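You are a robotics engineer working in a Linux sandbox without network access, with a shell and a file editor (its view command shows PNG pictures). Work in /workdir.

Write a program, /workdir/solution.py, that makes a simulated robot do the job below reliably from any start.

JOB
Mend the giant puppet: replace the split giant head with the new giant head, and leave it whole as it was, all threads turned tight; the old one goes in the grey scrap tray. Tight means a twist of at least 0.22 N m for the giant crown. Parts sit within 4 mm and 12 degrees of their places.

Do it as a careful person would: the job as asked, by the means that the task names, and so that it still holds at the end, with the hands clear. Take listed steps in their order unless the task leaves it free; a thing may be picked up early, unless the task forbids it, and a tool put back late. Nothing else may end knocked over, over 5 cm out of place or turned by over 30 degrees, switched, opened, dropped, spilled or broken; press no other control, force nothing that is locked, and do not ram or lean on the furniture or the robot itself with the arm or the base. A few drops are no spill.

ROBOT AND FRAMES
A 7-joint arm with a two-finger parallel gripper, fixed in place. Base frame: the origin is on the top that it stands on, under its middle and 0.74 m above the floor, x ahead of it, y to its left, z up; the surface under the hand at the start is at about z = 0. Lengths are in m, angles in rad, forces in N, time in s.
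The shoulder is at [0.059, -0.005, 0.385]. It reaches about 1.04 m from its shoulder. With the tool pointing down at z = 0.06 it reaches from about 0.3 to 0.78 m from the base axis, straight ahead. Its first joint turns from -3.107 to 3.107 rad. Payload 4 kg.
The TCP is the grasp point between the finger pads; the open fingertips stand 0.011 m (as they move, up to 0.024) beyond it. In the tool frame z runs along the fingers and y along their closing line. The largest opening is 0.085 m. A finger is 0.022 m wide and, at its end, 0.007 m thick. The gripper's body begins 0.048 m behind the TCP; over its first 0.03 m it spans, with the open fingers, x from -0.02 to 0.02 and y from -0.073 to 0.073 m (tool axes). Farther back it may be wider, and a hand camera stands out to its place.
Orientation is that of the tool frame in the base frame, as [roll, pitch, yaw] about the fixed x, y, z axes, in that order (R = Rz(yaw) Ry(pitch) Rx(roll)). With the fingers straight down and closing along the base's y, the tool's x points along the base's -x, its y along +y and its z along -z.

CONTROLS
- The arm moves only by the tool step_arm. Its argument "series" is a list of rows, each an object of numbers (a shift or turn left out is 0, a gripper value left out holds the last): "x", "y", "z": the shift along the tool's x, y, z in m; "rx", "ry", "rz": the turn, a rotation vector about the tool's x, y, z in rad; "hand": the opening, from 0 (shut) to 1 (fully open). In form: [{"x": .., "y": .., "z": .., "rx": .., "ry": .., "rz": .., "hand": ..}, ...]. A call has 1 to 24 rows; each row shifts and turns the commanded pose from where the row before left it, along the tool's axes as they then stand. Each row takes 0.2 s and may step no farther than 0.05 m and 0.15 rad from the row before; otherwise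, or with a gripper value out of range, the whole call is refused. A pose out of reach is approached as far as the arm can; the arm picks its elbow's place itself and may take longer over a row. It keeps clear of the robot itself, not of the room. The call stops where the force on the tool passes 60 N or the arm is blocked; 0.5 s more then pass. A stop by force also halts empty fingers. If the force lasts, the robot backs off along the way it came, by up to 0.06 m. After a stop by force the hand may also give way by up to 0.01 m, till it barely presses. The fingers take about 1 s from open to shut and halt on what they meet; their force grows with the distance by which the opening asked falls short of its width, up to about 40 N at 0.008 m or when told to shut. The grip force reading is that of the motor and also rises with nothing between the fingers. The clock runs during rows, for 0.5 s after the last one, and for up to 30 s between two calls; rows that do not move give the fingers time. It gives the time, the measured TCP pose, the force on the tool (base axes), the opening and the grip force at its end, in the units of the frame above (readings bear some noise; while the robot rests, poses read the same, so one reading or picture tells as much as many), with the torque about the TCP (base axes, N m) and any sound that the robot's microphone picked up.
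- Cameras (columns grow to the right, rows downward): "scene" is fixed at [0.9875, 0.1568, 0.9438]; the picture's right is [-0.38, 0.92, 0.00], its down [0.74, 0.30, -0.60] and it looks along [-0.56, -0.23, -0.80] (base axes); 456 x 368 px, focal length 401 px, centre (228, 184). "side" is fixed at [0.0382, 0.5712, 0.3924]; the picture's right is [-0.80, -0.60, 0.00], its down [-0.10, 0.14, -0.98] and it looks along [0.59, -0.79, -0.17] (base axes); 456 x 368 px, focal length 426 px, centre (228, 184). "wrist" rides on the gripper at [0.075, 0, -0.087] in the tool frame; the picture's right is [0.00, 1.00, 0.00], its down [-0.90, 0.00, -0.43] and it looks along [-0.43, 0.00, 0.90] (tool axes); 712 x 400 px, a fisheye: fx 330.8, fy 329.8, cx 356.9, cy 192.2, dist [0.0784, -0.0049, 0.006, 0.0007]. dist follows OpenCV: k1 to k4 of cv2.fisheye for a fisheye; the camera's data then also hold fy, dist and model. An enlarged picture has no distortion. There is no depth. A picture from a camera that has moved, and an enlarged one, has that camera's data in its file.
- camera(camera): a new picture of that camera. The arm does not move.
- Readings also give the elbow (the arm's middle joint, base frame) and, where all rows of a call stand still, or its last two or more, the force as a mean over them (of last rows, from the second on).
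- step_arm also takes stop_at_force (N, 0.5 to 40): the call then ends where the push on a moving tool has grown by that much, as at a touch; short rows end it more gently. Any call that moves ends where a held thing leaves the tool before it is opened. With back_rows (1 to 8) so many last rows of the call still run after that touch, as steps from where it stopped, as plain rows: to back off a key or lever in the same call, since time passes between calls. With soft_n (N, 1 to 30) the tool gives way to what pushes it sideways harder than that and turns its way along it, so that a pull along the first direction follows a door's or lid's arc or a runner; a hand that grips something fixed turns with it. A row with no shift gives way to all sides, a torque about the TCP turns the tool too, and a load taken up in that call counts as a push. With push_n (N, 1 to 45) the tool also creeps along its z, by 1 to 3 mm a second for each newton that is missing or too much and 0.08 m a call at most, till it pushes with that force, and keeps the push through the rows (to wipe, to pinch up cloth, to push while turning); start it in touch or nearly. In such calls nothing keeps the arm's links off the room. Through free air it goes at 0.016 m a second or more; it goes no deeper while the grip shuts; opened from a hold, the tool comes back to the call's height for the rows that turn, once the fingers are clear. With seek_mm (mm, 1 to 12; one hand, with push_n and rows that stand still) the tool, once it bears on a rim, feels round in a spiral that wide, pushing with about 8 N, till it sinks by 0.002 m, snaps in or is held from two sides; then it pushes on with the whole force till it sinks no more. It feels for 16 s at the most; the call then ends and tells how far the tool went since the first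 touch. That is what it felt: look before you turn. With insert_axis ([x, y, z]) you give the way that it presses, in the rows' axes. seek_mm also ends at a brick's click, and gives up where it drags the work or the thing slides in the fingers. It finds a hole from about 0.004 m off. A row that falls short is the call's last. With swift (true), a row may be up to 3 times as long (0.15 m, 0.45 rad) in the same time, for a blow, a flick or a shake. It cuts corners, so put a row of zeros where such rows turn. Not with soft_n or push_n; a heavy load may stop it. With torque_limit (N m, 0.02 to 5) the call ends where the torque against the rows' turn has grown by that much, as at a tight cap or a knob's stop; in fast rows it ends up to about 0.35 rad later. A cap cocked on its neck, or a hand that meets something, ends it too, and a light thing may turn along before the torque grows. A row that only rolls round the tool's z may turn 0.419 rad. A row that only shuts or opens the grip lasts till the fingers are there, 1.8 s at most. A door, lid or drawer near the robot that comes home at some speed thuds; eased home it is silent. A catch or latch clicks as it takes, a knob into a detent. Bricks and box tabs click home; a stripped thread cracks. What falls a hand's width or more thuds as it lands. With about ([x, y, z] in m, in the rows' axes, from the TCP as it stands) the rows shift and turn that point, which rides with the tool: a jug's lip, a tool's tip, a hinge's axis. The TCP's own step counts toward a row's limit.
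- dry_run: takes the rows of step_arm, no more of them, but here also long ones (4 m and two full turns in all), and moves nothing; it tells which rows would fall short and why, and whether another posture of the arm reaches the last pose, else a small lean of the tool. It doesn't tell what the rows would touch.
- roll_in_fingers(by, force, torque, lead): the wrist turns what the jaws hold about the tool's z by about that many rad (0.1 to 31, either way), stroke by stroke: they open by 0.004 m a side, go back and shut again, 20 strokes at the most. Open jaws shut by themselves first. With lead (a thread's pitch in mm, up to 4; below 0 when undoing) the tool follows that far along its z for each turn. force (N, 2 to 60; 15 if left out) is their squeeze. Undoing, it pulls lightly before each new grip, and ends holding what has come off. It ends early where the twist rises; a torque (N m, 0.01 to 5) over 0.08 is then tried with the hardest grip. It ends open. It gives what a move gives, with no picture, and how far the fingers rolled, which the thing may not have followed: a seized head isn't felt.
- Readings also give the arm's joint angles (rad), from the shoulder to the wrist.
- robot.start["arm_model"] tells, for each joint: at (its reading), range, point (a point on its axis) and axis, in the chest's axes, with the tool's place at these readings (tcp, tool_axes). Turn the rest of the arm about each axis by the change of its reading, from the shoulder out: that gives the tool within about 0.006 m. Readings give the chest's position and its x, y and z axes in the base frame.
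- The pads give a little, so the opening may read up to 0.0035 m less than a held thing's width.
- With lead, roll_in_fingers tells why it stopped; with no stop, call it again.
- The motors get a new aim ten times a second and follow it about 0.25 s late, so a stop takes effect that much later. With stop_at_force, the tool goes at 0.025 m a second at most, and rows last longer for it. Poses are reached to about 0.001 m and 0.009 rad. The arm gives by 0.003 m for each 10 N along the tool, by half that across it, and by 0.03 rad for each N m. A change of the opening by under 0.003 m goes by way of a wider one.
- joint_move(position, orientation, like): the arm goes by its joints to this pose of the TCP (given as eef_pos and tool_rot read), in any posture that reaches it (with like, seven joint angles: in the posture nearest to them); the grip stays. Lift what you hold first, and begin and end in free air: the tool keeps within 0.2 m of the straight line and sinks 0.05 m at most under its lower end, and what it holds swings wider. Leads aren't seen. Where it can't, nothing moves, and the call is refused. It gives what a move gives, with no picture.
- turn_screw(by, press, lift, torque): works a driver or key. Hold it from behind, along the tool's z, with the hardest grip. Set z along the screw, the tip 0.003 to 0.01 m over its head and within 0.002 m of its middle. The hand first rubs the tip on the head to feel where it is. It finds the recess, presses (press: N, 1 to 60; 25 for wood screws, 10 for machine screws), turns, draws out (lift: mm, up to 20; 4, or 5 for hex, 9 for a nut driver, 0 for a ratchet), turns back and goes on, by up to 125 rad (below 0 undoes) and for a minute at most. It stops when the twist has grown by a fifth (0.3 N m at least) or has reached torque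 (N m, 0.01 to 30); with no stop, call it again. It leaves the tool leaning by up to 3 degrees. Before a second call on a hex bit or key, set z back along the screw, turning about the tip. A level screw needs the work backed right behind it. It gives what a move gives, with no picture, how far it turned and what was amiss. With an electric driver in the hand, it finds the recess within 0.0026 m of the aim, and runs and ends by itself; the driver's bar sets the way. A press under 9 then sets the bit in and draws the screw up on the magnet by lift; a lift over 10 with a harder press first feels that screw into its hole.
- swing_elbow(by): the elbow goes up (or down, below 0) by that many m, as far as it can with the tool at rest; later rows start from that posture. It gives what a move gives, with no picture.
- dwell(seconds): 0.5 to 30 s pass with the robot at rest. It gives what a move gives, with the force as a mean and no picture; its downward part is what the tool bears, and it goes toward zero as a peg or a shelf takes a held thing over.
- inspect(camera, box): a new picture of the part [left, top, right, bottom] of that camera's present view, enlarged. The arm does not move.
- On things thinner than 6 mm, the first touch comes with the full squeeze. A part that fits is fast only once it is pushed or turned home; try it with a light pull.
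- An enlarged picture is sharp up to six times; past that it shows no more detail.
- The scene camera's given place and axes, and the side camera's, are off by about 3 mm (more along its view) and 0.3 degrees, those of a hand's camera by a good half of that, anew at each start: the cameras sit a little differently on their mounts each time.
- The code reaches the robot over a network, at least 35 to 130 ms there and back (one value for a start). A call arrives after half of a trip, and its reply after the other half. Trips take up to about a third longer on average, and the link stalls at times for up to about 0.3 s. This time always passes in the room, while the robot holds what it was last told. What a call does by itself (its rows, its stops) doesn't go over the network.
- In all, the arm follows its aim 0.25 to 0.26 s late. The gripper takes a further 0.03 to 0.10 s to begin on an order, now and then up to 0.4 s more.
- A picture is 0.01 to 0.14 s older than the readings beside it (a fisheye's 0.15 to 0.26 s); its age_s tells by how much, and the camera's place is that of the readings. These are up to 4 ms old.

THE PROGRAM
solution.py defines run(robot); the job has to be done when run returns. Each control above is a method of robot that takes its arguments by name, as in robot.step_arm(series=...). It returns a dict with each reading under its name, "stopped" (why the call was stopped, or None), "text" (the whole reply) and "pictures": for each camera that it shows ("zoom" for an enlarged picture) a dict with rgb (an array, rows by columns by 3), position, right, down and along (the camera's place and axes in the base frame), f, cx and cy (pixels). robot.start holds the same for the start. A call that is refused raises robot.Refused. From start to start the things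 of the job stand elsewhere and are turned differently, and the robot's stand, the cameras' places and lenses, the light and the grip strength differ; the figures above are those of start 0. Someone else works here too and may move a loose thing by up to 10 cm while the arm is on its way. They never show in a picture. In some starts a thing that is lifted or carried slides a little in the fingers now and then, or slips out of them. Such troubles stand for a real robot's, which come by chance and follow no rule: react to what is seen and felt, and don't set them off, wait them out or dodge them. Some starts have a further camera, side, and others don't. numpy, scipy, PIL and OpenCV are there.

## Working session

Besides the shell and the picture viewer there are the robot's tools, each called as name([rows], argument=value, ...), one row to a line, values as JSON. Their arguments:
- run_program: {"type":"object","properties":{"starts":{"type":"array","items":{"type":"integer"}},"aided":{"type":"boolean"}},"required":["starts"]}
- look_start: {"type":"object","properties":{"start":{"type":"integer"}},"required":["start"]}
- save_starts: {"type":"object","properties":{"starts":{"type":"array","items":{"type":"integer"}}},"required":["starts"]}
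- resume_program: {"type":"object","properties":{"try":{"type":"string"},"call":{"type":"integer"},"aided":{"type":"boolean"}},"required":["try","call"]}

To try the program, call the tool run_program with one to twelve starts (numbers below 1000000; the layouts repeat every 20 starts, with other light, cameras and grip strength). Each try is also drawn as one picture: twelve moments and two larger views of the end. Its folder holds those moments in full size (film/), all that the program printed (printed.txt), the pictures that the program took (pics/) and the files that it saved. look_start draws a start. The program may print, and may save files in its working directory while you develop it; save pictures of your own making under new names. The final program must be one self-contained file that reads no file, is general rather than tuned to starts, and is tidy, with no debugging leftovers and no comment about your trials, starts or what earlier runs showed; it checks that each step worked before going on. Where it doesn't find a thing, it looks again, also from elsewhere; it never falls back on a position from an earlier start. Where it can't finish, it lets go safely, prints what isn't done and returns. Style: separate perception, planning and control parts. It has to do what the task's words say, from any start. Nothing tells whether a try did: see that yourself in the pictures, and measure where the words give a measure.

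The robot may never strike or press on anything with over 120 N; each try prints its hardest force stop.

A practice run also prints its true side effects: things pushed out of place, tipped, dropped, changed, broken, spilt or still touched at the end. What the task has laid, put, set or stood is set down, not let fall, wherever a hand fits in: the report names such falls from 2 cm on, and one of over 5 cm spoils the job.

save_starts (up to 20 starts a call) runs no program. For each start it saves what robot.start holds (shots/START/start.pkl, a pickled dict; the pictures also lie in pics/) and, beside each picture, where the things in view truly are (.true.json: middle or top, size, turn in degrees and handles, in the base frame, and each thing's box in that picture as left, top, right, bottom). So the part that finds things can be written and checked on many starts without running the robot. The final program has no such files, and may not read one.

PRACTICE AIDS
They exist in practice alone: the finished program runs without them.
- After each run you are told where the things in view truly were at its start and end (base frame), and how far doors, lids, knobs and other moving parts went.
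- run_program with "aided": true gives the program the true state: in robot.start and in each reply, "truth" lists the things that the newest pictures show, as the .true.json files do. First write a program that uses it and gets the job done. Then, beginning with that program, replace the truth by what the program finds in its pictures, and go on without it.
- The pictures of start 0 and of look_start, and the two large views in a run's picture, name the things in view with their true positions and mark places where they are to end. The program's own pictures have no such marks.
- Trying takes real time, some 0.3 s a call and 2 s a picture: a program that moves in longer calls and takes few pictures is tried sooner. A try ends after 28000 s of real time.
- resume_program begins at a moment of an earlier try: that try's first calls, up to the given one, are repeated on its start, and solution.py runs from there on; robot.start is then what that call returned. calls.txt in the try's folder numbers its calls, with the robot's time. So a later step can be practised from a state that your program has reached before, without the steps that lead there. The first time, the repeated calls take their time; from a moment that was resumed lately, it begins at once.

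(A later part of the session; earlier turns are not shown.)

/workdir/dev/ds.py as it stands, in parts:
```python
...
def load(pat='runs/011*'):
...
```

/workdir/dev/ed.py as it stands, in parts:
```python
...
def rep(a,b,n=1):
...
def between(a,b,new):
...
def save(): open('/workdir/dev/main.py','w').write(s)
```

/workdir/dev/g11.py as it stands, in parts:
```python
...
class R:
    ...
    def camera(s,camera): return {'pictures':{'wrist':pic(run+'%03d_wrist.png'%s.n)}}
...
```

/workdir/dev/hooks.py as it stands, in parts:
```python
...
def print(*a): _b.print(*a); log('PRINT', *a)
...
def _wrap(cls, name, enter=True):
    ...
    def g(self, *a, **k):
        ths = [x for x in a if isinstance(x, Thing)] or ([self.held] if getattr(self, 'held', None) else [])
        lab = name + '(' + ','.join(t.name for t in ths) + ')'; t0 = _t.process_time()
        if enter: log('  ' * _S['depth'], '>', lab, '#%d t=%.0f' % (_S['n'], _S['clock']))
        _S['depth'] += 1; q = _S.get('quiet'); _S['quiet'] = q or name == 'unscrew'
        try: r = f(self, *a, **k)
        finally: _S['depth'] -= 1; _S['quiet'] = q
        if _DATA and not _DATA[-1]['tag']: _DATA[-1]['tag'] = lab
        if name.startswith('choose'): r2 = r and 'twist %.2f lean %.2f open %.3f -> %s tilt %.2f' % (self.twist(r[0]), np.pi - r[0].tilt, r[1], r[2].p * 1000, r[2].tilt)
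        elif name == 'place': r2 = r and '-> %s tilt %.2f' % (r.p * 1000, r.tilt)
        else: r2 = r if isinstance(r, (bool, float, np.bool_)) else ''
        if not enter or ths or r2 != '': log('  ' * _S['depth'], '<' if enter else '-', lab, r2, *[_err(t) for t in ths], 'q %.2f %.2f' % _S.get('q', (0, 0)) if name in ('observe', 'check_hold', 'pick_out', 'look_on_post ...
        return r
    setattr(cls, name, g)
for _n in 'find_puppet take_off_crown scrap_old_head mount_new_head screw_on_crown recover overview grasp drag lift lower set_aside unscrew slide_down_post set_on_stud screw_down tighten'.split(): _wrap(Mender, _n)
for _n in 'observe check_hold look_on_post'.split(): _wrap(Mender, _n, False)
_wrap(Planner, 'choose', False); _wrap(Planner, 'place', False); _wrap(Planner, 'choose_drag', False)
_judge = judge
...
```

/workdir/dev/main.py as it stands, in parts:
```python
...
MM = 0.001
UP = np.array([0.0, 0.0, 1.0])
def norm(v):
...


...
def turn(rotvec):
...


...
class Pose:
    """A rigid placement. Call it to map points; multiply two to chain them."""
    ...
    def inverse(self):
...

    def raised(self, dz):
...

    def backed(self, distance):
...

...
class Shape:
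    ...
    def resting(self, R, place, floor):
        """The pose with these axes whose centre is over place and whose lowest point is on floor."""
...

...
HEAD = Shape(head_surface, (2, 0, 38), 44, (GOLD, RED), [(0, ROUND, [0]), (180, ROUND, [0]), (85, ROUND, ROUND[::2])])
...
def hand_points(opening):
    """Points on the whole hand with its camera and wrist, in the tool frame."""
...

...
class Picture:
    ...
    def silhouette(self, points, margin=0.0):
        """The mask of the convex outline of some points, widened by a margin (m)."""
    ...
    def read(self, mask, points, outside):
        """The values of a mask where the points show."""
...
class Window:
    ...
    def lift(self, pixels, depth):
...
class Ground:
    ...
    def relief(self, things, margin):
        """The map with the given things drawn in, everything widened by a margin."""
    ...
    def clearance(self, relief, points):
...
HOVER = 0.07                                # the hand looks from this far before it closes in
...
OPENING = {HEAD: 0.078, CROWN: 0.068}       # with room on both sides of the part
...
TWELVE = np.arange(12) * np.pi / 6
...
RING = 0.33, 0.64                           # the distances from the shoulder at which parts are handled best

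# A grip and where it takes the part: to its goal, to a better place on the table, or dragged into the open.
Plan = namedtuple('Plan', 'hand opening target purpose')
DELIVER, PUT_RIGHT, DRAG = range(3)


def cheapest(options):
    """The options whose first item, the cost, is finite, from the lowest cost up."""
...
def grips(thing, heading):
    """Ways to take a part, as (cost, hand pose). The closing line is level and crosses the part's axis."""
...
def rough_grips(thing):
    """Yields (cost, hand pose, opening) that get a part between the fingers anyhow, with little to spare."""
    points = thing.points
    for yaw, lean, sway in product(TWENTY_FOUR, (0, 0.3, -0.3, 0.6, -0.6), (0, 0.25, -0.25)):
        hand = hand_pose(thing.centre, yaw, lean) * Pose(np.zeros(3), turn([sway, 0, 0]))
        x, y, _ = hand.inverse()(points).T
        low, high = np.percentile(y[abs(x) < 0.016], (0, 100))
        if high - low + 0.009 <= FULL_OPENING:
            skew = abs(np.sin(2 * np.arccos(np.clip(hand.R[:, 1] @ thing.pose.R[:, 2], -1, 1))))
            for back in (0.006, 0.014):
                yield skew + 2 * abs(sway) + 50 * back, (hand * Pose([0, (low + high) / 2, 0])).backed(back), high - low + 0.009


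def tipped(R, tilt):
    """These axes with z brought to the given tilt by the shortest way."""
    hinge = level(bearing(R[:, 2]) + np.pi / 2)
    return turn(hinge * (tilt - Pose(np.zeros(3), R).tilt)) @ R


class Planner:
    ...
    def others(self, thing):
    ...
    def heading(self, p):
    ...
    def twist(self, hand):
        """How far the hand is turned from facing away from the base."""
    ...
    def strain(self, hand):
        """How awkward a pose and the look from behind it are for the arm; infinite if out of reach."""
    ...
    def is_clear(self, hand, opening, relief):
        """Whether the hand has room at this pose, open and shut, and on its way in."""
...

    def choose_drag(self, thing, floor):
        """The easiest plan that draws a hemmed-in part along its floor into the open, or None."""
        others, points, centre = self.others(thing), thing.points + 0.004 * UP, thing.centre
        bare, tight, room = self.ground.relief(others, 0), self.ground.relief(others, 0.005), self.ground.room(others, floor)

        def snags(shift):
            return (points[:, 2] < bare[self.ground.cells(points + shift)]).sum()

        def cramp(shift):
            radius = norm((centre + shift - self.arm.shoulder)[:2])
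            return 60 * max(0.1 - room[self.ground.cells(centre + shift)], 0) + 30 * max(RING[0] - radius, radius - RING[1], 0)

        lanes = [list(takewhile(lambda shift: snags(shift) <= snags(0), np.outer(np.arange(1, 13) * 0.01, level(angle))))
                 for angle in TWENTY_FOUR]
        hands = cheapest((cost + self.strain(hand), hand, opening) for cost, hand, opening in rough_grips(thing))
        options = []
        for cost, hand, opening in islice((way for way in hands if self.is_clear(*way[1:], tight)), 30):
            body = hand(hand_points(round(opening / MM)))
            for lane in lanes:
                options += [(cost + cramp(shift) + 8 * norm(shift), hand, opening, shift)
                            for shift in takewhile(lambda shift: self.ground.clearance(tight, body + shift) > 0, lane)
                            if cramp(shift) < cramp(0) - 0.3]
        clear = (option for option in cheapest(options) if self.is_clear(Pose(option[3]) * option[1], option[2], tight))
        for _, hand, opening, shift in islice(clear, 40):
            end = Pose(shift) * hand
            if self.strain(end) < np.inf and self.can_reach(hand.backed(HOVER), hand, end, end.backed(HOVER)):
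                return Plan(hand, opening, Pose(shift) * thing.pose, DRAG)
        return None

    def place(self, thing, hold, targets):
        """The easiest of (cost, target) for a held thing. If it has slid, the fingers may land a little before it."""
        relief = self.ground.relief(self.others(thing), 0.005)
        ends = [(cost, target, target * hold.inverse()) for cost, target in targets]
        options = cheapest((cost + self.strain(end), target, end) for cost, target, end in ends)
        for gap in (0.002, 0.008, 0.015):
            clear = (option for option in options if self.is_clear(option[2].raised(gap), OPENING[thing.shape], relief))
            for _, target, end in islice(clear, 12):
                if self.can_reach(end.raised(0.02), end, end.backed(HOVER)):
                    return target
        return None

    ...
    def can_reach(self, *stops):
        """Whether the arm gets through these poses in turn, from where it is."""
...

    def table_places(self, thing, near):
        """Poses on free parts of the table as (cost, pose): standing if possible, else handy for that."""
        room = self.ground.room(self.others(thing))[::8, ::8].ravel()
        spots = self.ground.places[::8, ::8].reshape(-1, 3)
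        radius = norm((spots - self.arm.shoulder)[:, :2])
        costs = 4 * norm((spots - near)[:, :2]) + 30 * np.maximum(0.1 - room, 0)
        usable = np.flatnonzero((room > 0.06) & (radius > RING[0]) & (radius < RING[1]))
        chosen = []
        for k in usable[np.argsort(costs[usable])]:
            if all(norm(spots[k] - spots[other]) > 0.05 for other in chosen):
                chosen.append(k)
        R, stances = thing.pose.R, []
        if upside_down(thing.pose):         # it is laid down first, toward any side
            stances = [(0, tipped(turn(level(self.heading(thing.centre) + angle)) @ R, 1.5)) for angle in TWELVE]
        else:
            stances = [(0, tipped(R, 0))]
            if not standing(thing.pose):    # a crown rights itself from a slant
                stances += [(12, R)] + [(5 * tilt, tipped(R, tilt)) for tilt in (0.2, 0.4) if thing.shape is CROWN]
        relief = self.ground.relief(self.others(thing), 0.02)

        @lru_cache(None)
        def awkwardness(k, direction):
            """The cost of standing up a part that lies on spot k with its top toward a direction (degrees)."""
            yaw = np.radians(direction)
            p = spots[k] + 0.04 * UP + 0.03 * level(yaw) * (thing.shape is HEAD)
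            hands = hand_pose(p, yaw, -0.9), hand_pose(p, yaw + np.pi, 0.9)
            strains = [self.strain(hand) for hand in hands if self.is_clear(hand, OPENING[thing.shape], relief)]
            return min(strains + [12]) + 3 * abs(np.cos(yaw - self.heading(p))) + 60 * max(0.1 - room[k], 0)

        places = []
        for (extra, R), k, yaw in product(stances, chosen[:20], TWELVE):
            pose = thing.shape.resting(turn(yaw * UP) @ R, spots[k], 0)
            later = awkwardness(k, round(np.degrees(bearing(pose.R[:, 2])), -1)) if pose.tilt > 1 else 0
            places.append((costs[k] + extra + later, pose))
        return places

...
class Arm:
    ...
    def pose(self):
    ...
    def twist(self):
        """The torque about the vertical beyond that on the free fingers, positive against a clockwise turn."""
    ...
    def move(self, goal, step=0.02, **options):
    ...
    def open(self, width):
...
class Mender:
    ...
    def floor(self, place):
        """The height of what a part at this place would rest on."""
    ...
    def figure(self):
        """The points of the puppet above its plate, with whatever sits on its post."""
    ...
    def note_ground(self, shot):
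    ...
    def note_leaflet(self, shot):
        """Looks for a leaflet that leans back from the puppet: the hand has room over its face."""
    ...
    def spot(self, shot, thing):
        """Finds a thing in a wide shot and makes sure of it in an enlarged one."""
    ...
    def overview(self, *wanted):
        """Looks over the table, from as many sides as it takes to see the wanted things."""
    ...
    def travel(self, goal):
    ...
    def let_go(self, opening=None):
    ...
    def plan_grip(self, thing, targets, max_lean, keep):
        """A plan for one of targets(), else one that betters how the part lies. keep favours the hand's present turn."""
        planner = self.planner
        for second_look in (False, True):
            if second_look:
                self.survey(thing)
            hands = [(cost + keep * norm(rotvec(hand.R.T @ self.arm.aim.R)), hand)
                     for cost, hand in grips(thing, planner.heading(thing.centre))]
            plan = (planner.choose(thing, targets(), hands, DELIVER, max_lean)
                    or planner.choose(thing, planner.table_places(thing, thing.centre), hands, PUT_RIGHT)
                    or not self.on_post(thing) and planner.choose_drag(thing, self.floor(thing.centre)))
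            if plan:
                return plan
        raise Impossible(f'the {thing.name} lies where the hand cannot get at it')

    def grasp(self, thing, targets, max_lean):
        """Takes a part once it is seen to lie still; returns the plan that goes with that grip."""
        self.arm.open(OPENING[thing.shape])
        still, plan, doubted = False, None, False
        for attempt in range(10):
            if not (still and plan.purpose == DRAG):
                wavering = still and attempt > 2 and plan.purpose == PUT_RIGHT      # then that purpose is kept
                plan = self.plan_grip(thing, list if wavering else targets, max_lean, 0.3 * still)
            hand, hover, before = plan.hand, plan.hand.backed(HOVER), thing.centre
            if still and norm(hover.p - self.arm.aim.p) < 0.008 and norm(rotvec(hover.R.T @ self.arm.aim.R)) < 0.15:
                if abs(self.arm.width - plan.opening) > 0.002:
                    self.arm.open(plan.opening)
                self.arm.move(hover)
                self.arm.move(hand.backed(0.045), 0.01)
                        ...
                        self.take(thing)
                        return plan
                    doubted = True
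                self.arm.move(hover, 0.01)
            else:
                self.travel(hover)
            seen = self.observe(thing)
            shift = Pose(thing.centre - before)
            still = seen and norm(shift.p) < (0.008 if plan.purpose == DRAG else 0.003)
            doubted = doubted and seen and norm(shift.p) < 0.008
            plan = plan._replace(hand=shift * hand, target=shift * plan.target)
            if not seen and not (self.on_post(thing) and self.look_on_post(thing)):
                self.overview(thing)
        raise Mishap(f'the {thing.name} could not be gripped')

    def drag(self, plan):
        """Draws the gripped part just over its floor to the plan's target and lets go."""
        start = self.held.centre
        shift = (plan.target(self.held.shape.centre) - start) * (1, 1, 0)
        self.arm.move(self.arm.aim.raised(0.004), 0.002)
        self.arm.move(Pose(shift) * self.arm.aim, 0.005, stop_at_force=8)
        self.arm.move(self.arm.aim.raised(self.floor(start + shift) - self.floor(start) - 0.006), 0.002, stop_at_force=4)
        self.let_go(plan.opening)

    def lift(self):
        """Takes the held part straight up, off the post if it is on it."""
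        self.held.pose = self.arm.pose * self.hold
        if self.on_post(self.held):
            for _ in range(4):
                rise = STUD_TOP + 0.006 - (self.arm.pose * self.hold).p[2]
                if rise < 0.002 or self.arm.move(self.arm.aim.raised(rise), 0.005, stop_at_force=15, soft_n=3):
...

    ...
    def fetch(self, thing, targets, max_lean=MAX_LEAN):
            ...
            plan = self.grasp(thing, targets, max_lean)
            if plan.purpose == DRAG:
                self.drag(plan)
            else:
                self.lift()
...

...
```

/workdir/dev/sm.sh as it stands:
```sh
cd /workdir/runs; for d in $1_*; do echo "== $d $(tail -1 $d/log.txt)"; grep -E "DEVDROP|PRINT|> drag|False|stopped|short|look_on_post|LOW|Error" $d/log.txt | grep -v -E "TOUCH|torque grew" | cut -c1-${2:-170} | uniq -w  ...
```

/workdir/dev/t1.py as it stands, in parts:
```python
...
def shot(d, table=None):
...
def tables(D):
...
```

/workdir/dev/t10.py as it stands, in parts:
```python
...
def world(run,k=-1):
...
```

View /workdir/runs/033_start418/film.png

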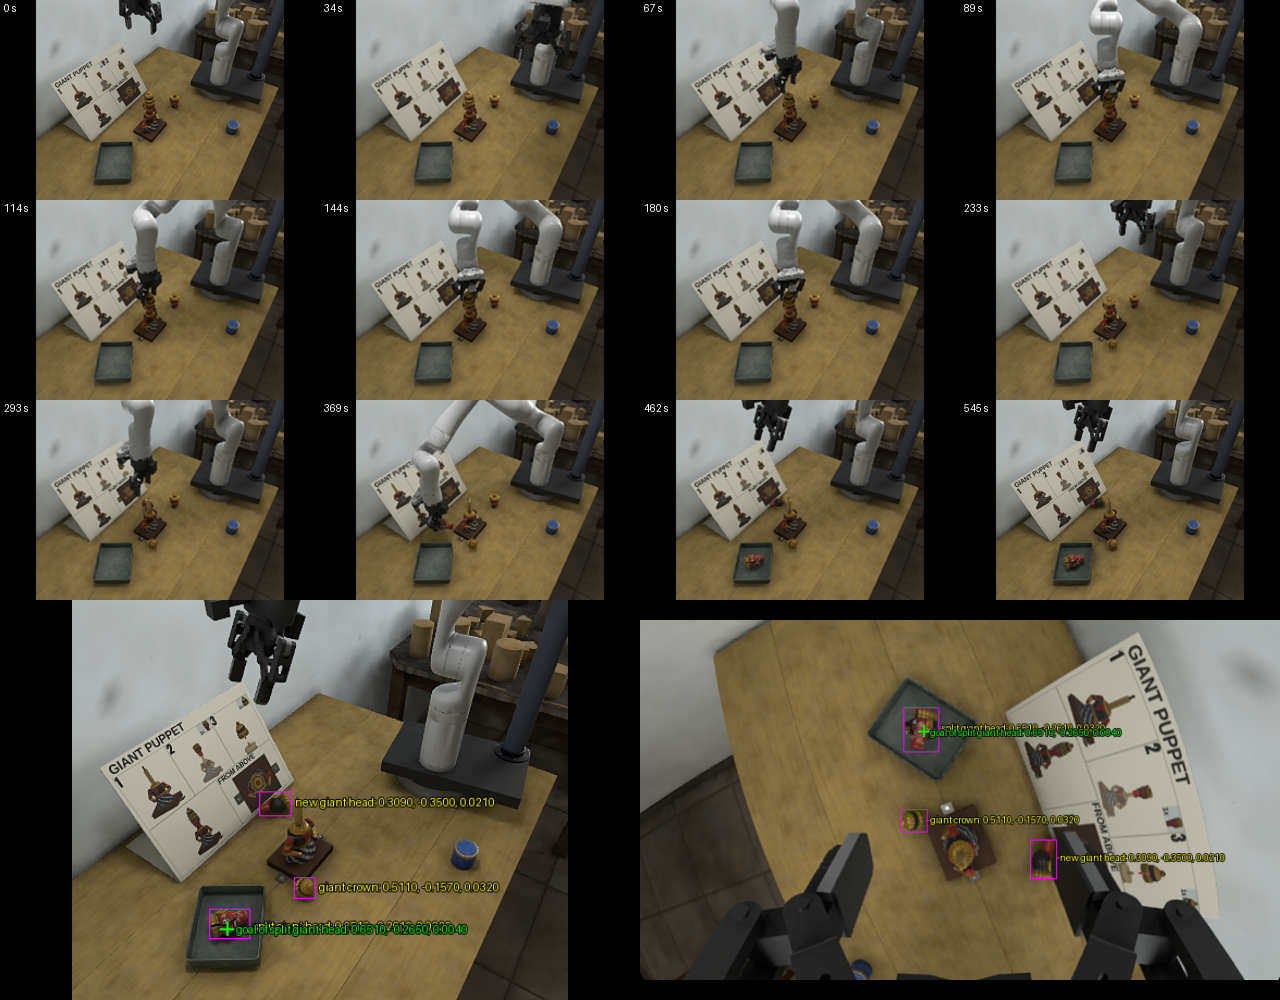

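View /workdir/runs/033_start423/film.png

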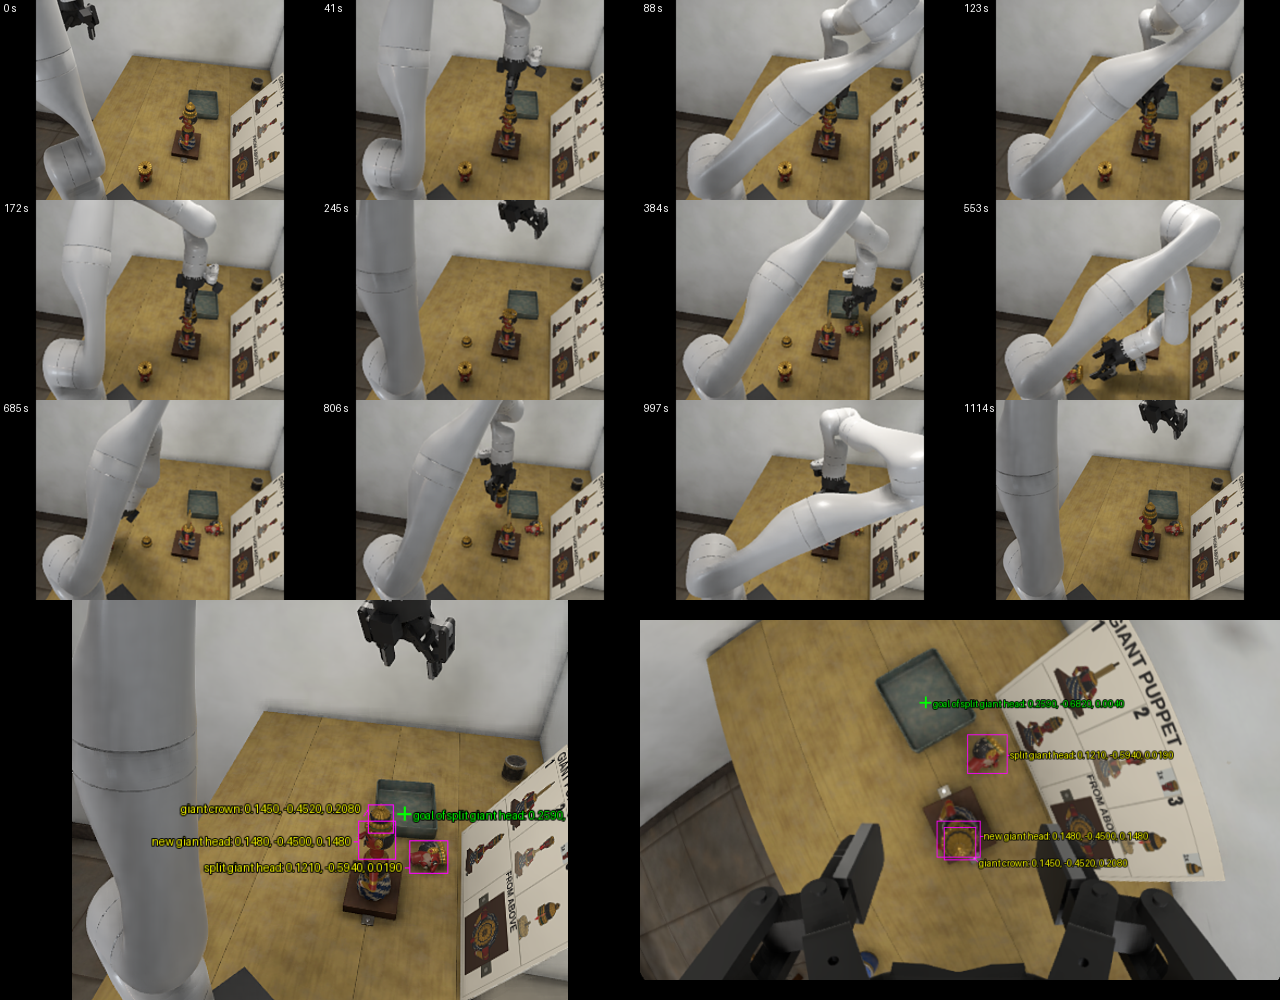

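```bash
cd /workdir/dev; cat t16.py; echo ------; cat t10.py | head -40; echo -----; head -30 t1.py; cat ed.py
```

```text
from t10 import *
import sys
np.set_printoptions(precision=3,suppress=True)
def world2(run):
    """Rebuilds the map from the run's shots before the new head was gripped."""
    D=pickle.load(open(f'/workdir/runs/{run}/data.pkl','rb'))
    for d in D: d['run']=run
    tables(D); m=world(run); m.ground.height[:]=np.nan
    m.leaflet=m.planner.leaflet
    final={t.name:t.pose for t in m.things}
    for d in D:
        if d['tag'].startswith('grasp(new'): break
        if 'puppet' not in d['things'] or d['tag'].startswith(('check_hold','look_on','grasp')): continue
        for t in m.things: t.pose=Pose(*d['things'][t.name]) if t.name in d['things'] else None
        s=shot(d,d['table']); s.hidden|=s.wide.silhouette(m.figure(),0.006)
        if d['width']<0.06: continue
        if not m.leaflet.pose: m.note_leaflet(s)
        m.note_ground(s)
    for t in m.things: t.pose=final[t.name]
    return m
Mender.survey=lambda *a:None
rng=np.random.default_rng(int(sys.argv[1])); runs=['018_start%d'%k for k in (0,7,13,14,15,16,17,18)]
W={r:world2(r) for r in runs}
ims=[]
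for m in W.values():
    g=m.ground.relief(m.planner.others(None),0); ims.append(cv2.applyColorMap((g/0.3*255).clip(0,255).astype(np.uint8), cv2.COLORMAP_JET))
cv2.imwrite('m.png',np.vstack([np.hstack(ims[:4]),np.hstack(ims[4:])]))
for it in range(int(sys.argv[2])):
    r=runs[rng.integers(len(runs))]; m=W[r]; P=m.planner
    kind=rng.choice(['head','head','head','crown','crown','updown','askew']); th=m.crown if kind=='crown' else m.new; keep=th.pose
    th.pose=None; room=m.ground.room(P.others(th)); rel0=m.ground.relief(P.others(th),0)
    while 1:
        p=m.leaflet.pose([rng.uniform(-0.01,0.03),rng.uniform(-0.15,0.15),0]); p[2]=0
        tilt={'head':85,'crown':rng.choice([104,123]),'updown':180,'askew':rng.choice([25,35,45])}[kind]
        R=Rotation.from_euler('ZYZ',[rng.uniform(0,360),tilt,rng.choice([60,-60,90,-90,180,130,-130])],degrees=True).as_matrix()
        if m.ground.clearance(rel0,th.shape.resting(R,p,m.floor(p))(th.shape.points))>-0.016: break
    th.pose=th.shape.resting(R,p,m.floor(p)) if kind!='askew' else Pose(m.body.pose.p+0.185*UP,R); first=th.pose; t0=time.process_time(); seq=[]
    T=[(0,m.seat(HEAD_SEAT))] if th is m.new else [(0,m.seat(THREAD_START).turned(a*UP,m.body.pose.p)) for a in range(6)]
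    for k in range(7):
        try: h,_,t,pur=m.plan_grip(th,lambda:T,0.5 if th is m.new else 0.1,0); final=pur==0
        except Impossible: seq.append('IMPOSSIBLE'); break
        e=t*(th.pose.inverse()*h); sl=lambda h:(np.pi-h.tilt)*np.sign(h.R[:,2]@level(hand_yaw(h))+1e-9)
        seq.append(('DRAG%.0f'%(1000*norm(t.p-th.pose.p)) if pur==2 else '')+'(%.1f %.2f>%.1f %.2f t%.1f)'%(P.twist(h),sl(h),P.twist(e),sl(e),t.tilt))
        if final: break
        th.pose=t if t.tilt>0.5 else th.shape.resting(tipped(t.R,0),t.p,0)
    else: seq.append('LOOP')
    print(r[4:],kind,tilt,m.leaflet.pose.inverse()(p)[:2].round(3),'ax %.1f'%wrap(bearing(first.R[:,2])-P.heading(p)),*seq,'%.0fs'%(time.process_time()-t0),flush=True)
    th.pose=keep
------
from t1 import *
import pickle,time
class FakeArm:
    def __init__(s): s.shoulder=np.array([0.0587,-0.0055,0.385]); s.aim=hand_pose([0.5,-0.2,0.48],-0.3); s.width=0.078
    def can_follow(s,p): return True
def world(run,k=-1):
    D=pickle.load(open(f'/workdir/runs/{run}/data.pkl','rb')); m=Mender.__new__(Mender)
    m.arm=FakeArm(); m.ground=Ground(); m.ground.height=np.load(f'/workdir/runs/{run}/ground.npy')
    m.things=[Thing('puppet',BODY),Thing('tray',TRAY),Thing('split head',HEAD),Thing('new head',HEAD),Thing('crown',CROWN)]
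    m.body,m.tray,m.old,m.new,m.crown=m.things; m.planner=Planner(m.arm,m.ground,m.things,Thing("leaflet",LEAFLET)); m.held=None
    d=([d for d in D if d['tag'].startswith('grasp(new')]+[D[-1]])[0]
    for t in m.things: t.pose=Pose(*d['things'][t.name])
    return m
if __name__=='__main__':
    m=world('016_start5'); m.new.pose=Pose([0.6313,-0.2588,0.0724],turn([np.pi,0,0])@turn([0,0,0.3]))
    P=m.planner; th=m.new
    hands=grips(th,P.heading(th.centre)); rel=m.ground.relief(P.others(th),0.005)
    print(len(hands),sum(P.strain(h)<np.inf for _,h in hands),sum(P.strain(h)<np.inf and P.is_clear(h,HEAD,rel) for _,h in hands))
    T=P.table_places(th,th.centre); print(len(T))
    n=0;c=0
    for _,h in hands:
        if P.strain(h)<np.inf and P.is_clear(h,HEAD,rel):
            g=th.pose.inverse()*h
            ends=[t*g for _,t in T if P.strain(t*g)<np.inf]
            print('%.2f %.2f'%(P.twist(h),np.pi-h.tilt),len(ends),sum(P.is_clear(e.raised(0.002),HEAD,rel) for e in ends[:30]))
-----
import sys; sys.path.insert(0,'/workdir/dev')
import numpy as np, cv2, ds, main as M
from main import *
def shot(d, table=None):
    hand=Pose(d['p'],d['R'])
    wide=Picture(d['pic'],hand.R@d['offset']); zoom=d['zoom'] and Picture(d['zoom'],hand.R@d['offset'])
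    hidden=np.any([wide.silhouette(hand(p),0.0005) for p in gripper_blocks(round(d['width']/MM))],0)
    return Shot(wide,table_tone(d['pic']['rgb'],table),hidden,zoom)
def tables(D):
    T={}
    for d in D:
        T[d['run']]=table_tone(d['pic']['rgb'],T.get(d['run'])); d['table']=T[d['run']]
if __name__=='__main__':
    D=ds.load('runs/01[45]_*'); tables(D); ims=[]
    for d in D:
        if d['zoom'] is None and 'crown' in d['things'] and d['things']['crown'][0][2]<0.05:
            s=shot(d,d['table']); t=d['truth']['giant crown']
            P=Pose(np.array(t['centre'])-[0,0,0.024])
            m=track(s,CROWN,P,STANDING,fine=False); m2=search(s,CROWN,P.p,0)
            print(d['run'],d['n'],'%.2f %.2f'%m[1:],(m.pose.p-P.p).round(4),'search %.2f %.2f'%m2[1:],round(np.degrees(m2.pose.tilt)), 'dist %.2f'%norm(P.p-s.wide.pose.p))
            w=Window(s,P(CROWN.centre),1.35*CROWN.radius,100); ims.append(np.clip(w.rgb,0,255)); ims.append(np.clip(w.odds[...,[GOLD,GREEN,BLACK]]*255,0,255))
    ds.sheet(ims,8,160)
s=open('/workdir/dev/main.py').read()
def rep(a,b,n=1):
    global s
    assert s.count(a)==n,(s.count(a),a)
    s=s.replace(a,b)
def between(a,b,new):
    global s
    i=s.index(a); j=s.index(b,i)
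    s=s[:i]+new+s[j:]
def save(): open('/workdir/dev/main.py','w').write(s)
```

```bash
cd /workdir/dev; cp main.py main_v6.py; cat > t18.py <<'E'
from t10 import *
import sys
np.set_printoptions(precision=3,suppress=True)
def final_world(run,n):
    D=pickle.load(open(f'/workdir/runs/{run}/data.pkl','rb'))
    for d in D: d['run']=run
    tables(D); m=world(run); m.ground.height[:]=np.nan; m.leaflet=m.planner.leaflet
    for d in D:
        if d['n']>n: break
        if 'puppet' not in d['things'] or d['tag'].startswith(('check_hold','look_on','grasp')): continue
        for t in m.things: t.pose=Pose(*d['things'][t.name]) if t.name in d['things'] else None
        s=shot(d,d['table']); s.hidden|=s.wide.silhouette(m.figure(),0.006)
        if d['width']<0.06: continue
        if not m.leaflet.pose: m.note_leaflet(s)
        m.note_ground(s)
    return m
if __name__=='__main__':
  ims=[]
  for run,n,name in (('033_start418',327,'new'),('033_start423',261,'old')):
    m=final_world(run,n); P=m.planner; th=getattr(m,name)
    print(run, th.pose.p, 'leaflet', m.leaflet.pose and m.leaflet.pose.inverse()(th.centre))
    tight=m.ground.relief(P.others(th),0.005)
    g=m.ground.relief(P.others(None),0); ims.append(cv2.resize(cv2.applyColorMap((g/0.3*255).clip(0,255).astype(np.uint8), cv2.COLORMAP_JET)[40:240,20:220],None,fx=3,fy=3,interpolation=cv2.INTER_NEAREST))
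    H=[(c,h,OPENING[HEAD]) for c,h in grips(th,P.heading(th.centre))]
    for lab,hs in (('grips',H),('rough',list(rough_grips(th)))):
        ok=[w for w in hs if P.strain(w[1])<np.inf]; cl=[w for w in ok if P.is_clear(w[1],w[2],tight)]
        print(lab,len(hs),len(ok),len(cl))
        best=sorted(((m.ground.clearance(tight,np.vstack([h(hand_points(round(o/MM))),h(hand_points(round(o/MM)-26))])),P.twist(h),np.pi-h.tilt,o,c) for c,h,o in ok),reverse=True)[:6]
        print(np.array(best))
  cv2.imwrite('m.png',np.hstack(ims))
E
python t18.py
```

```text
033_start418 [ 0.339 -0.37   0.02 ] leaflet [0.017 0.092 0.022]
grips 90 27 0
[[-0.015  0.27   0.3    0.078  0.36 ]
 [-0.017  0.269  0.15   0.078  0.36 ]
 [-0.018  0.266  0.15   0.078  0.36 ]
 [-0.018  0.268  0.     0.078  0.36 ]
 [-0.019  0.269  0.3    0.078  0.24 ]
 [-0.021  0.268  0.15   0.078  0.24 ]]
rough 392 209 1
[[ 0.004 -0.45   0.388  0.081  2.184]
 [-0.011 -0.366  0.25   0.076  2.148]
 [-0.012 -0.443  0.388  0.081  1.784]
 [-0.013 -0.365  0.3    0.079  1.647]
 [-0.015 -0.183  0.388  0.07   1.975]
 [-0.018 -1.436  0.6    0.084  0.952]]
033_start423 [ 0.144 -0.566  0.015] leaflet [ 0.062 -0.1    0.021]
grips 90 33 0
[[-0.001 -0.668  0.6    0.078  0.36 ]
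 [-0.002 -0.667  0.45   0.078  0.36 ]
 [-0.003 -0.665  0.3    0.078  0.36 ]
 [-0.005 -0.663  0.15   0.078  0.36 ]
 [-0.006 -0.662  0.     0.078  0.36 ]
 [-0.006 -0.67   0.75   0.078  0.36 ]]
rough 388 214 72
[[ 0.013  1.725  0.     0.08   1.69 ]
 [ 0.013 -1.417  0.     0.08   1.69 ]
 [ 0.012  1.985  0.     0.075  1.493]
 [ 0.012 -0.098  0.     0.075  1.61 ]
 [ 0.012 -1.157  0.     0.075  1.493]
 [ 0.012  2.25   0.     0.071  1.091]]
```

View /workdir/dev/m.png

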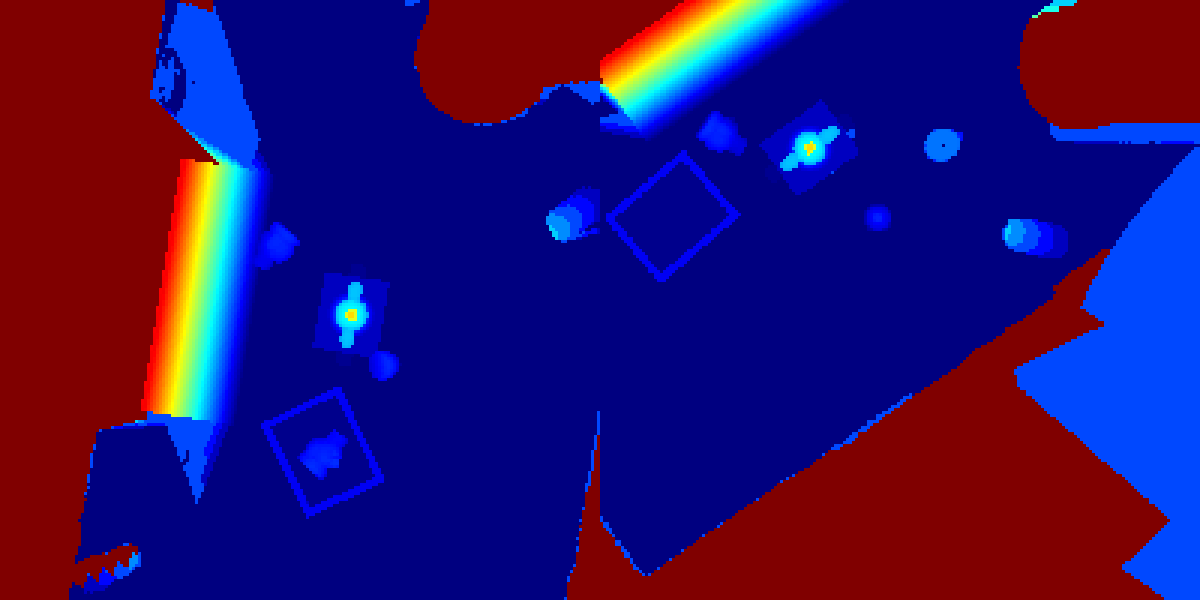

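```bash
cd /workdir/dev; python t16.py 5 60 > o1.txt 2>&1; grep -c IMPOSS o1.txt; grep -c LOOP o1.txt
cat > e36.py <<'E'
from ed import *
rep('''# A grip and where it takes the part: to its goal, to a better place on the table, or dragged into the open.
Plan = namedtuple('Plan', 'hand opening target purpose')
DELIVER, PUT_RIGHT, DRAG = range(3)
''','''# A grip and where it takes the part: to its goal, to a better place on the table, or with a rough grip into the open.
Plan = namedtuple('Plan', 'hand opening target purpose')
DELIVER, PUT_RIGHT, DRAG, HOIST = range(4)
ROUGH = DRAG, HOIST
''')
between('    def choose_drag(self','        others, points, centre =','''    def choose_rough(self, thing, floor):
        """The easiest plan that gets a hemmed-in part into the open, along its floor or over its neighbours, or None."""
''')
between('        hands = cheapest((cost + self.strain(hand), hand, opening) for cost','    def place(self','''        hops = [(spot.place - centre) * (1, 1, 0) for spot in self.free_spots(thing, centre)]
        hands = cheapest((cost + self.strain(hand), hand, opening) for cost, hand, opening in rough_grips(thing))
        options = []
        for cost, hand, opening in islice((way for way in hands if self.is_clear(*way[1:], tight)), 30):
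            body = hand(hand_points(round(opening / MM)))
            moves = [(1 + self.strain(Pose(shift) * hand), shift, HOIST) for shift in hops]
            for lane in lanes:
                moves += [(0, shift, DRAG) for shift in takewhile(lambda shift: self.ground.clearance(tight, body + shift) > 0, lane)]
            options += [(cost + extra + cramp(shift) + 8 * norm(shift), hand, opening, Pose(shift), purpose)
                        for extra, shift, purpose in moves if cramp(shift) < cramp(0) - 0.3]
        clear = (option for option in cheapest(options) if self.is_clear(option[3] * option[1], option[2], tight))
        for _, hand, opening, shift, purpose in islice(clear, 40):
            end = shift * hand
            if self.strain(end) < np.inf and self.can_reach(hand.backed(HOVER), hand, end, end.backed(HOVER)):
                return Plan(hand, opening, shift * thing.pose, purpose)
        return None

''')
between('    def table_places(self','        R, stances = thing.pose.R, []','''    def free_spots(self, thing, near):
        """The twenty best places on the table that have room for a part."""
        room = self.ground.room(self.others(thing))[::8, ::8].ravel()
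        places = self.ground.places[::8, ::8].reshape(-1, 3)
        radius = norm((places - self.arm.shoulder)[:, :2])
        costs = 4 * norm((places - near)[:, :2]) + 30 * np.maximum(0.1 - room, 0)
        usable = np.flatnonzero((room > 0.06) & (radius > RING[0]) & (radius < RING[1]))
        spots = []
        for k in usable[np.argsort(costs[usable])]:
            if all(norm(places[k] - spot.place) > 0.05 for spot in spots):
                spots.append(Spot(costs[k], places[k], room[k]))
        return spots[:20]

    def table_places(self, thing, near):
        """Poses on free parts of the table as (cost, pose): standing if possible, else handy for that."""
''')
rep('''        R, stances = thing.pose.R, []
''','''        R, spots = thing.pose.R, self.free_spots(thing, near)
''')
rep('p = spots[k] + 0.04 * UP','p = spots[k].place + 0.04 * UP')
rep('60 * max(0.1 - room[k], 0)','60 * max(0.1 - spots[k].room, 0)')
rep('''        for (extra, R), k, yaw in product(stances, chosen[:20], TWELVE):
            pose = thing.shape.resting(turn(yaw * UP) @ R, spots[k], 0)
''','''        for (extra, R), (k, spot), yaw in product(stances, enumerate(spots), TWELVE):
            pose = thing.shape.resting(turn(yaw * UP) @ R, spot.place, 0)
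''')
rep('places.append((costs[k] + extra + later, pose))','places.append((spot.cost + extra + later, pose))')
rep('''ROUGH = DRAG, HOIST
''','''ROUGH = DRAG, HOIST
Spot = namedtuple('Spot', 'cost place room')
''')
rep('planner.choose_drag(thing','planner.choose_rough(thing')
rep('if not (still and plan.purpose == DRAG):','if not (still and plan.purpose in ROUGH):')
rep('(0.008 if plan.purpose == DRAG else 0.003)','(0.008 if plan.purpose in ROUGH else 0.003)')
between('    def drag(self, plan):','    def lift(self):','''    def bring_out(self, plan):
        """Takes a roughly gripped part to the plan's target, sets it down by touch and lets go."""
        start, rise = self.held.centre, 0.004 if plan.purpose == DRAG else 0.02
        shift = (plan.target(self.held.shape.centre) - start) * (1, 1, 0)
        self.arm.move(self.arm.aim.raised(rise), 0.002)
        if plan.purpose == DRAG:
            self.arm.move(Pose(shift) * self.arm.aim, 0.005, stop_at_force=8)
        else:
            self.travel(Pose(shift) * self.arm.aim)
        drop = rise + self.floor(start) - self.floor(start + shift)
        self.arm.move(self.arm.aim.raised(-drop - 0.002), 0.002, stop_at_force=4)
        self.let_go(plan.opening)

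''')
rep('''            if plan.purpose == DRAG:
                self.drag(plan)
''','''            if plan.purpose in ROUGH:
                self.bring_out(plan)
''')
save()
E
python e36.py; awk 'length>132' main.py; sed -i "s/grasp drag lift/grasp bring_out lift/; s/'choose_drag'/'choose_rough'/; s/-> %s tilt %.2f' % (self.twist(r\[0\]), np.pi - r\[0\].tilt, r\[1\], r\[2\].p \* 1000, r\[2\].tilt)/-> %s tilt %.2f purpose %d' % (self.twist(r[0]), np.pi - r[0].tilt, r[1], r[2].p * 1000, r[2].tilt, r[3])/" hooks.py; sed -i 's/> drag/> bring_out/' sm.sh; sed -i "s/('DRAG%.0f'%(1000\*norm(t.p-th.pose.p)) if pur==2 else '')/(['DRAG','HOIST'][pur-2]+'%.0f'%(1000*norm(t.p-th.pose.p)) if pur>=2 else '')/" t16.py; python t16.py 5 60 > o2.txt 2>&1; grep -c IMPOSS o2.txt; grep -c LOOP o2.txt; cut -c1-200 o2.txt
```

```text
6
0
                moves += [(0, shift, DRAG) for shift in takewhile(lambda shift: self.ground.clearance(tight, body + shift) > 0, lane)]
Still running in the background as job /tmp/bash_jobs.1000/e3f04a387aea (pid 9949).
```

```bash
cd /workdir/dev; grep -c IMPOSS o2.txt; grep -E "IMPOSS|HOIST|LOOP|Error" o2.txt | cut -c1-220; echo; grep IMPOSS o1.txt | cut -c1-200; awk '{print $NF}' o2.txt | sort -n | tail -3; grep -c DRAG o2.txt
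```

```text
5
start18 crown 123 [0.019 0.007] ax -2.4 DRAG60(-1.0 0.30>-1.1 0.30 t2.1) HOIST267(0.7 0.00>0.2 0.00 t2.1) (0.1 0.90>0.6 -0.85 t0.4) (0.0 0.00>0.1 0.00 t0.0) 12s
start17 head 85 [0.017 0.087] ax -2.8 IMPOSSIBLE 3s
start13 crown 123 [0.012 0.006] ax -1.9 IMPOSSIBLE 5s
start18 head 85 [ 0.009 -0.017] ax 0.8 IMPOSSIBLE 4s
start0 crown 123 [ 0.015 -0.123] ax 0.2 IMPOSSIBLE 3s
start13 head 85 [0.024 0.012] ax 1.1 HOIST197(-0.5 0.30>-0.8 0.30 t1.5) (0.8 -0.30>1.2 1.18 t0.0) (0.3 0.00>-1.2 0.00 t0.0) 3s
start0 head 85 [ 0.022 -0.033] ax 0.5 IMPOSSIBLE 4s

start18 crown 123 [0.019 0.007] ax -2.4 DRAG60(-1.0 0.30>-1.1 0.30 t2.1) IMPOSSIBLE 9s
start17 head 85 [0.017 0.087] ax -2.8 IMPOSSIBLE 3s
start13 crown 123 [0.012 0.006] ax -1.9 IMPOSSIBLE 4s
start18 head 85 [ 0.009 -0.017] ax 0.8 IMPOSSIBLE 5s
start0 crown 123 [ 0.015 -0.123] ax 0.2 IMPOSSIBLE 5s
start0 head 85 [ 0.022 -0.033] ax 0.5 IMPOSSIBLE 3s
10s
12s
13s
32
```

```bash
cd /workdir/dev; cat > e37.py <<'E'
from ed import *
between('''            for back in (0.006, 0.014):''','''

def tipped''','''            for back, aside in product((0.006, 0.014), (0, 0.007, -0.007)):
                cost = skew + 2 * abs(sway) + 50 * back + 100 * abs(aside)
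                yield cost, hand * Pose([aside, (low + high) / 2, -back]), high - low + 0.009
''')
rep('''            for lane in lanes:
                moves += [(0, shift, DRAG) for shift in takewhile(lambda shift: self.ground.clearance(tight, body + shift) > 0, lane)]
''','''            moves += [(0, shift, DRAG) for lane in lanes
                      for shift in takewhile(lambda shift: self.ground.clearance(tight, body + shift) > 0, lane)]
''')
save()
E
python e37.py; awk 'length>132' main.py; sed -n '/^def rough_grips/,/^def tipped/p' main.py; timeout 570 python t16.py 5 60 > o3.txt 2>&1;  grep -E "IMPOSS|HOIST|LOOP|Error" o3.txt | cut -c1-220; wc -l o3.txt
```

```text
def rough_grips(thing):
    """Yields (cost, hand pose, opening) that get a part between the fingers anyhow, with little to spare."""
    points = thing.points
    for yaw, lean, sway in product(TWENTY_FOUR, (0, 0.3, -0.3, 0.6, -0.6), (0, 0.25, -0.25)):
        hand = hand_pose(thing.centre, yaw, lean) * Pose(np.zeros(3), turn([sway, 0, 0]))
        x, y, _ = hand.inverse()(points).T
        low, high = np.percentile(y[abs(x) < 0.016], (0, 100))
        if high - low + 0.009 <= FULL_OPENING:
            skew = abs(np.sin(2 * np.arccos(np.clip(hand.R[:, 1] @ thing.pose.R[:, 2], -1, 1))))
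            for back, aside in product((0.006, 0.014), (0, 0.007, -0.007)):
                cost = skew + 2 * abs(sway) + 50 * back + 100 * abs(aside)
                yield cost, hand * Pose([aside, (low + high) / 2, -back]), high - low + 0.009


def tipped(R, tilt):
start18 crown 123 [0.019 0.007] ax -2.4 DRAG60(-1.0 0.30>-1.1 0.30 t2.1) HOIST267(0.7 0.00>0.2 0.00 t2.1) (0.1 0.90>0.6 -0.85 t0.4) (0.0 0.00>0.1 0.00 t0.0) 11s
start17 head 85 [0.017 0.087] ax -2.8 IMPOSSIBLE 3s
start13 crown 123 [0.012 0.006] ax -1.9 HOIST197(-1.0 0.30>-1.3 0.30 t2.1) (-2.2 -0.75>-1.2 1.00 t0.4) (0.0 0.00>0.4 0.00 t0.0) 6s
start13 head 85 [0.024 0.012] ax 1.1 HOIST197(-0.5 0.30>-0.8 0.30 t1.5) (0.8 -0.30>1.2 1.18 t0.0) (0.3 0.00>-1.2 0.00 t0.0) 4s
start14 head 85 [0.021 0.036] ax 0.6 HOIST190(-0.0 0.25>0.2 0.25 t1.5) (0.8 -0.75>1.4 0.73 t0.0) (0.5 0.00>-1.0 0.00 t0.0) 5s
60 o3.txt
```

```bash
cd /workdir/dev; cat > res.py <<'E'
"""dev: builds solution.py for resume_program: python res.py RUN CALL FIRST_STEP"""
import sys,pickle,numpy as np
run,n,first=sys.argv[1],int(sys.argv[2]),int(sys.argv[3])
D=pickle.load(open(f'/workdir/runs/{run}/data.pkl','rb')); d=[d for d in D if d['n']<=n][-1]
th={k:(np.array(p).tolist(),np.array(R).tolist()) for k,(p,R) in d['things'].items()}
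code=f'''
_run0=run
def _restore(self):
    self.camera.offset=np.array({d['offset'].tolist()})
    for t in self.things:
        if t.name in {th}: p,R={th}[t.name]; t.pose=Pose(p,np.array(R))
    self.arm.move(self.arm.aim.raised(0.01)); self.overview(); self.overview(self.tray)
Mender.find_puppet=_restore
for _n in ['take_off_crown','scrap_old_head','mount_new_head'][:{first}]: setattr(Mender,_n,lambda self:None)
def run(robot):
    if 'arm_model' not in robot.start: robot.start['arm_model']=dict(point=[0,np.array([0.0587,-0.0055,0.385])-robot.start['chest position']])
    _run0(robot)
'''
open('../solution.py','w').write(open('main.py').read()+open('hooks.py').read()+code)
E
python res.py 033_start418 305 2; grep -n -E "^ *(30[3-7]) " ../runs/033_start418/calls.txt | cut -c1-140; head -3 ../runs/033_start418/calls.txt | cut -c1-200
```

```text
303:303 478.4 s camera
304:304 487.0 s step_arm
305:305 487.1 s camera
306:306 487.2 s inspect
307:307 492.9 s step_arm
1 7.6 s joint_move
2 8.4 s step_arm
3 8.4 s camera
```

resume_program(try="033_start418", call=305, aided=true)

```text
start 418: the program ran to its end; ended at 1352 s after 492 calls; force stops 0; side effects: giant head split was dropped, not set down; picture: runs/034_start418/film.png
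truly, at the start (base frame, m): new giant head middle [0.24, -0.169, 0.036], turned 139.0 degrees; giant crown middle [0.422, -0.217, 0.208], turned 171.0 degrees; split giant head middle [0.423, -0.214, 0.148], turned 171.0 degrees; grey scrap tray top [0.646, -0.266, 0.004], turned -153.0 degrees
truly, at the end (base frame, m): new giant head middle [0.667, -0.076, 0.028], turned 76.0 degrees; giant crown middle [0.569, 0.125, 0.017], turned 55.0 degrees; split giant head middle [0.681, -0.273, 0.032], turned -180.0 degrees; grey scrap tray top [0.653, -0.264, 0.004], turned -152.0 degrees
Trying again: it slipped out of the fingers.
Trying again: it slipped out of the fingers.
Trying again: the new head could not be gripped.
Trying again: the new head could not be gripped.
Trying again: the new head could not be gripped.
Trying again: the new head could not be gripped.
Trying again: the new head could not be gripped.
Not done: mounting the new head (the new head could not be gripped); screwing the crown on (the new head is not on).
```

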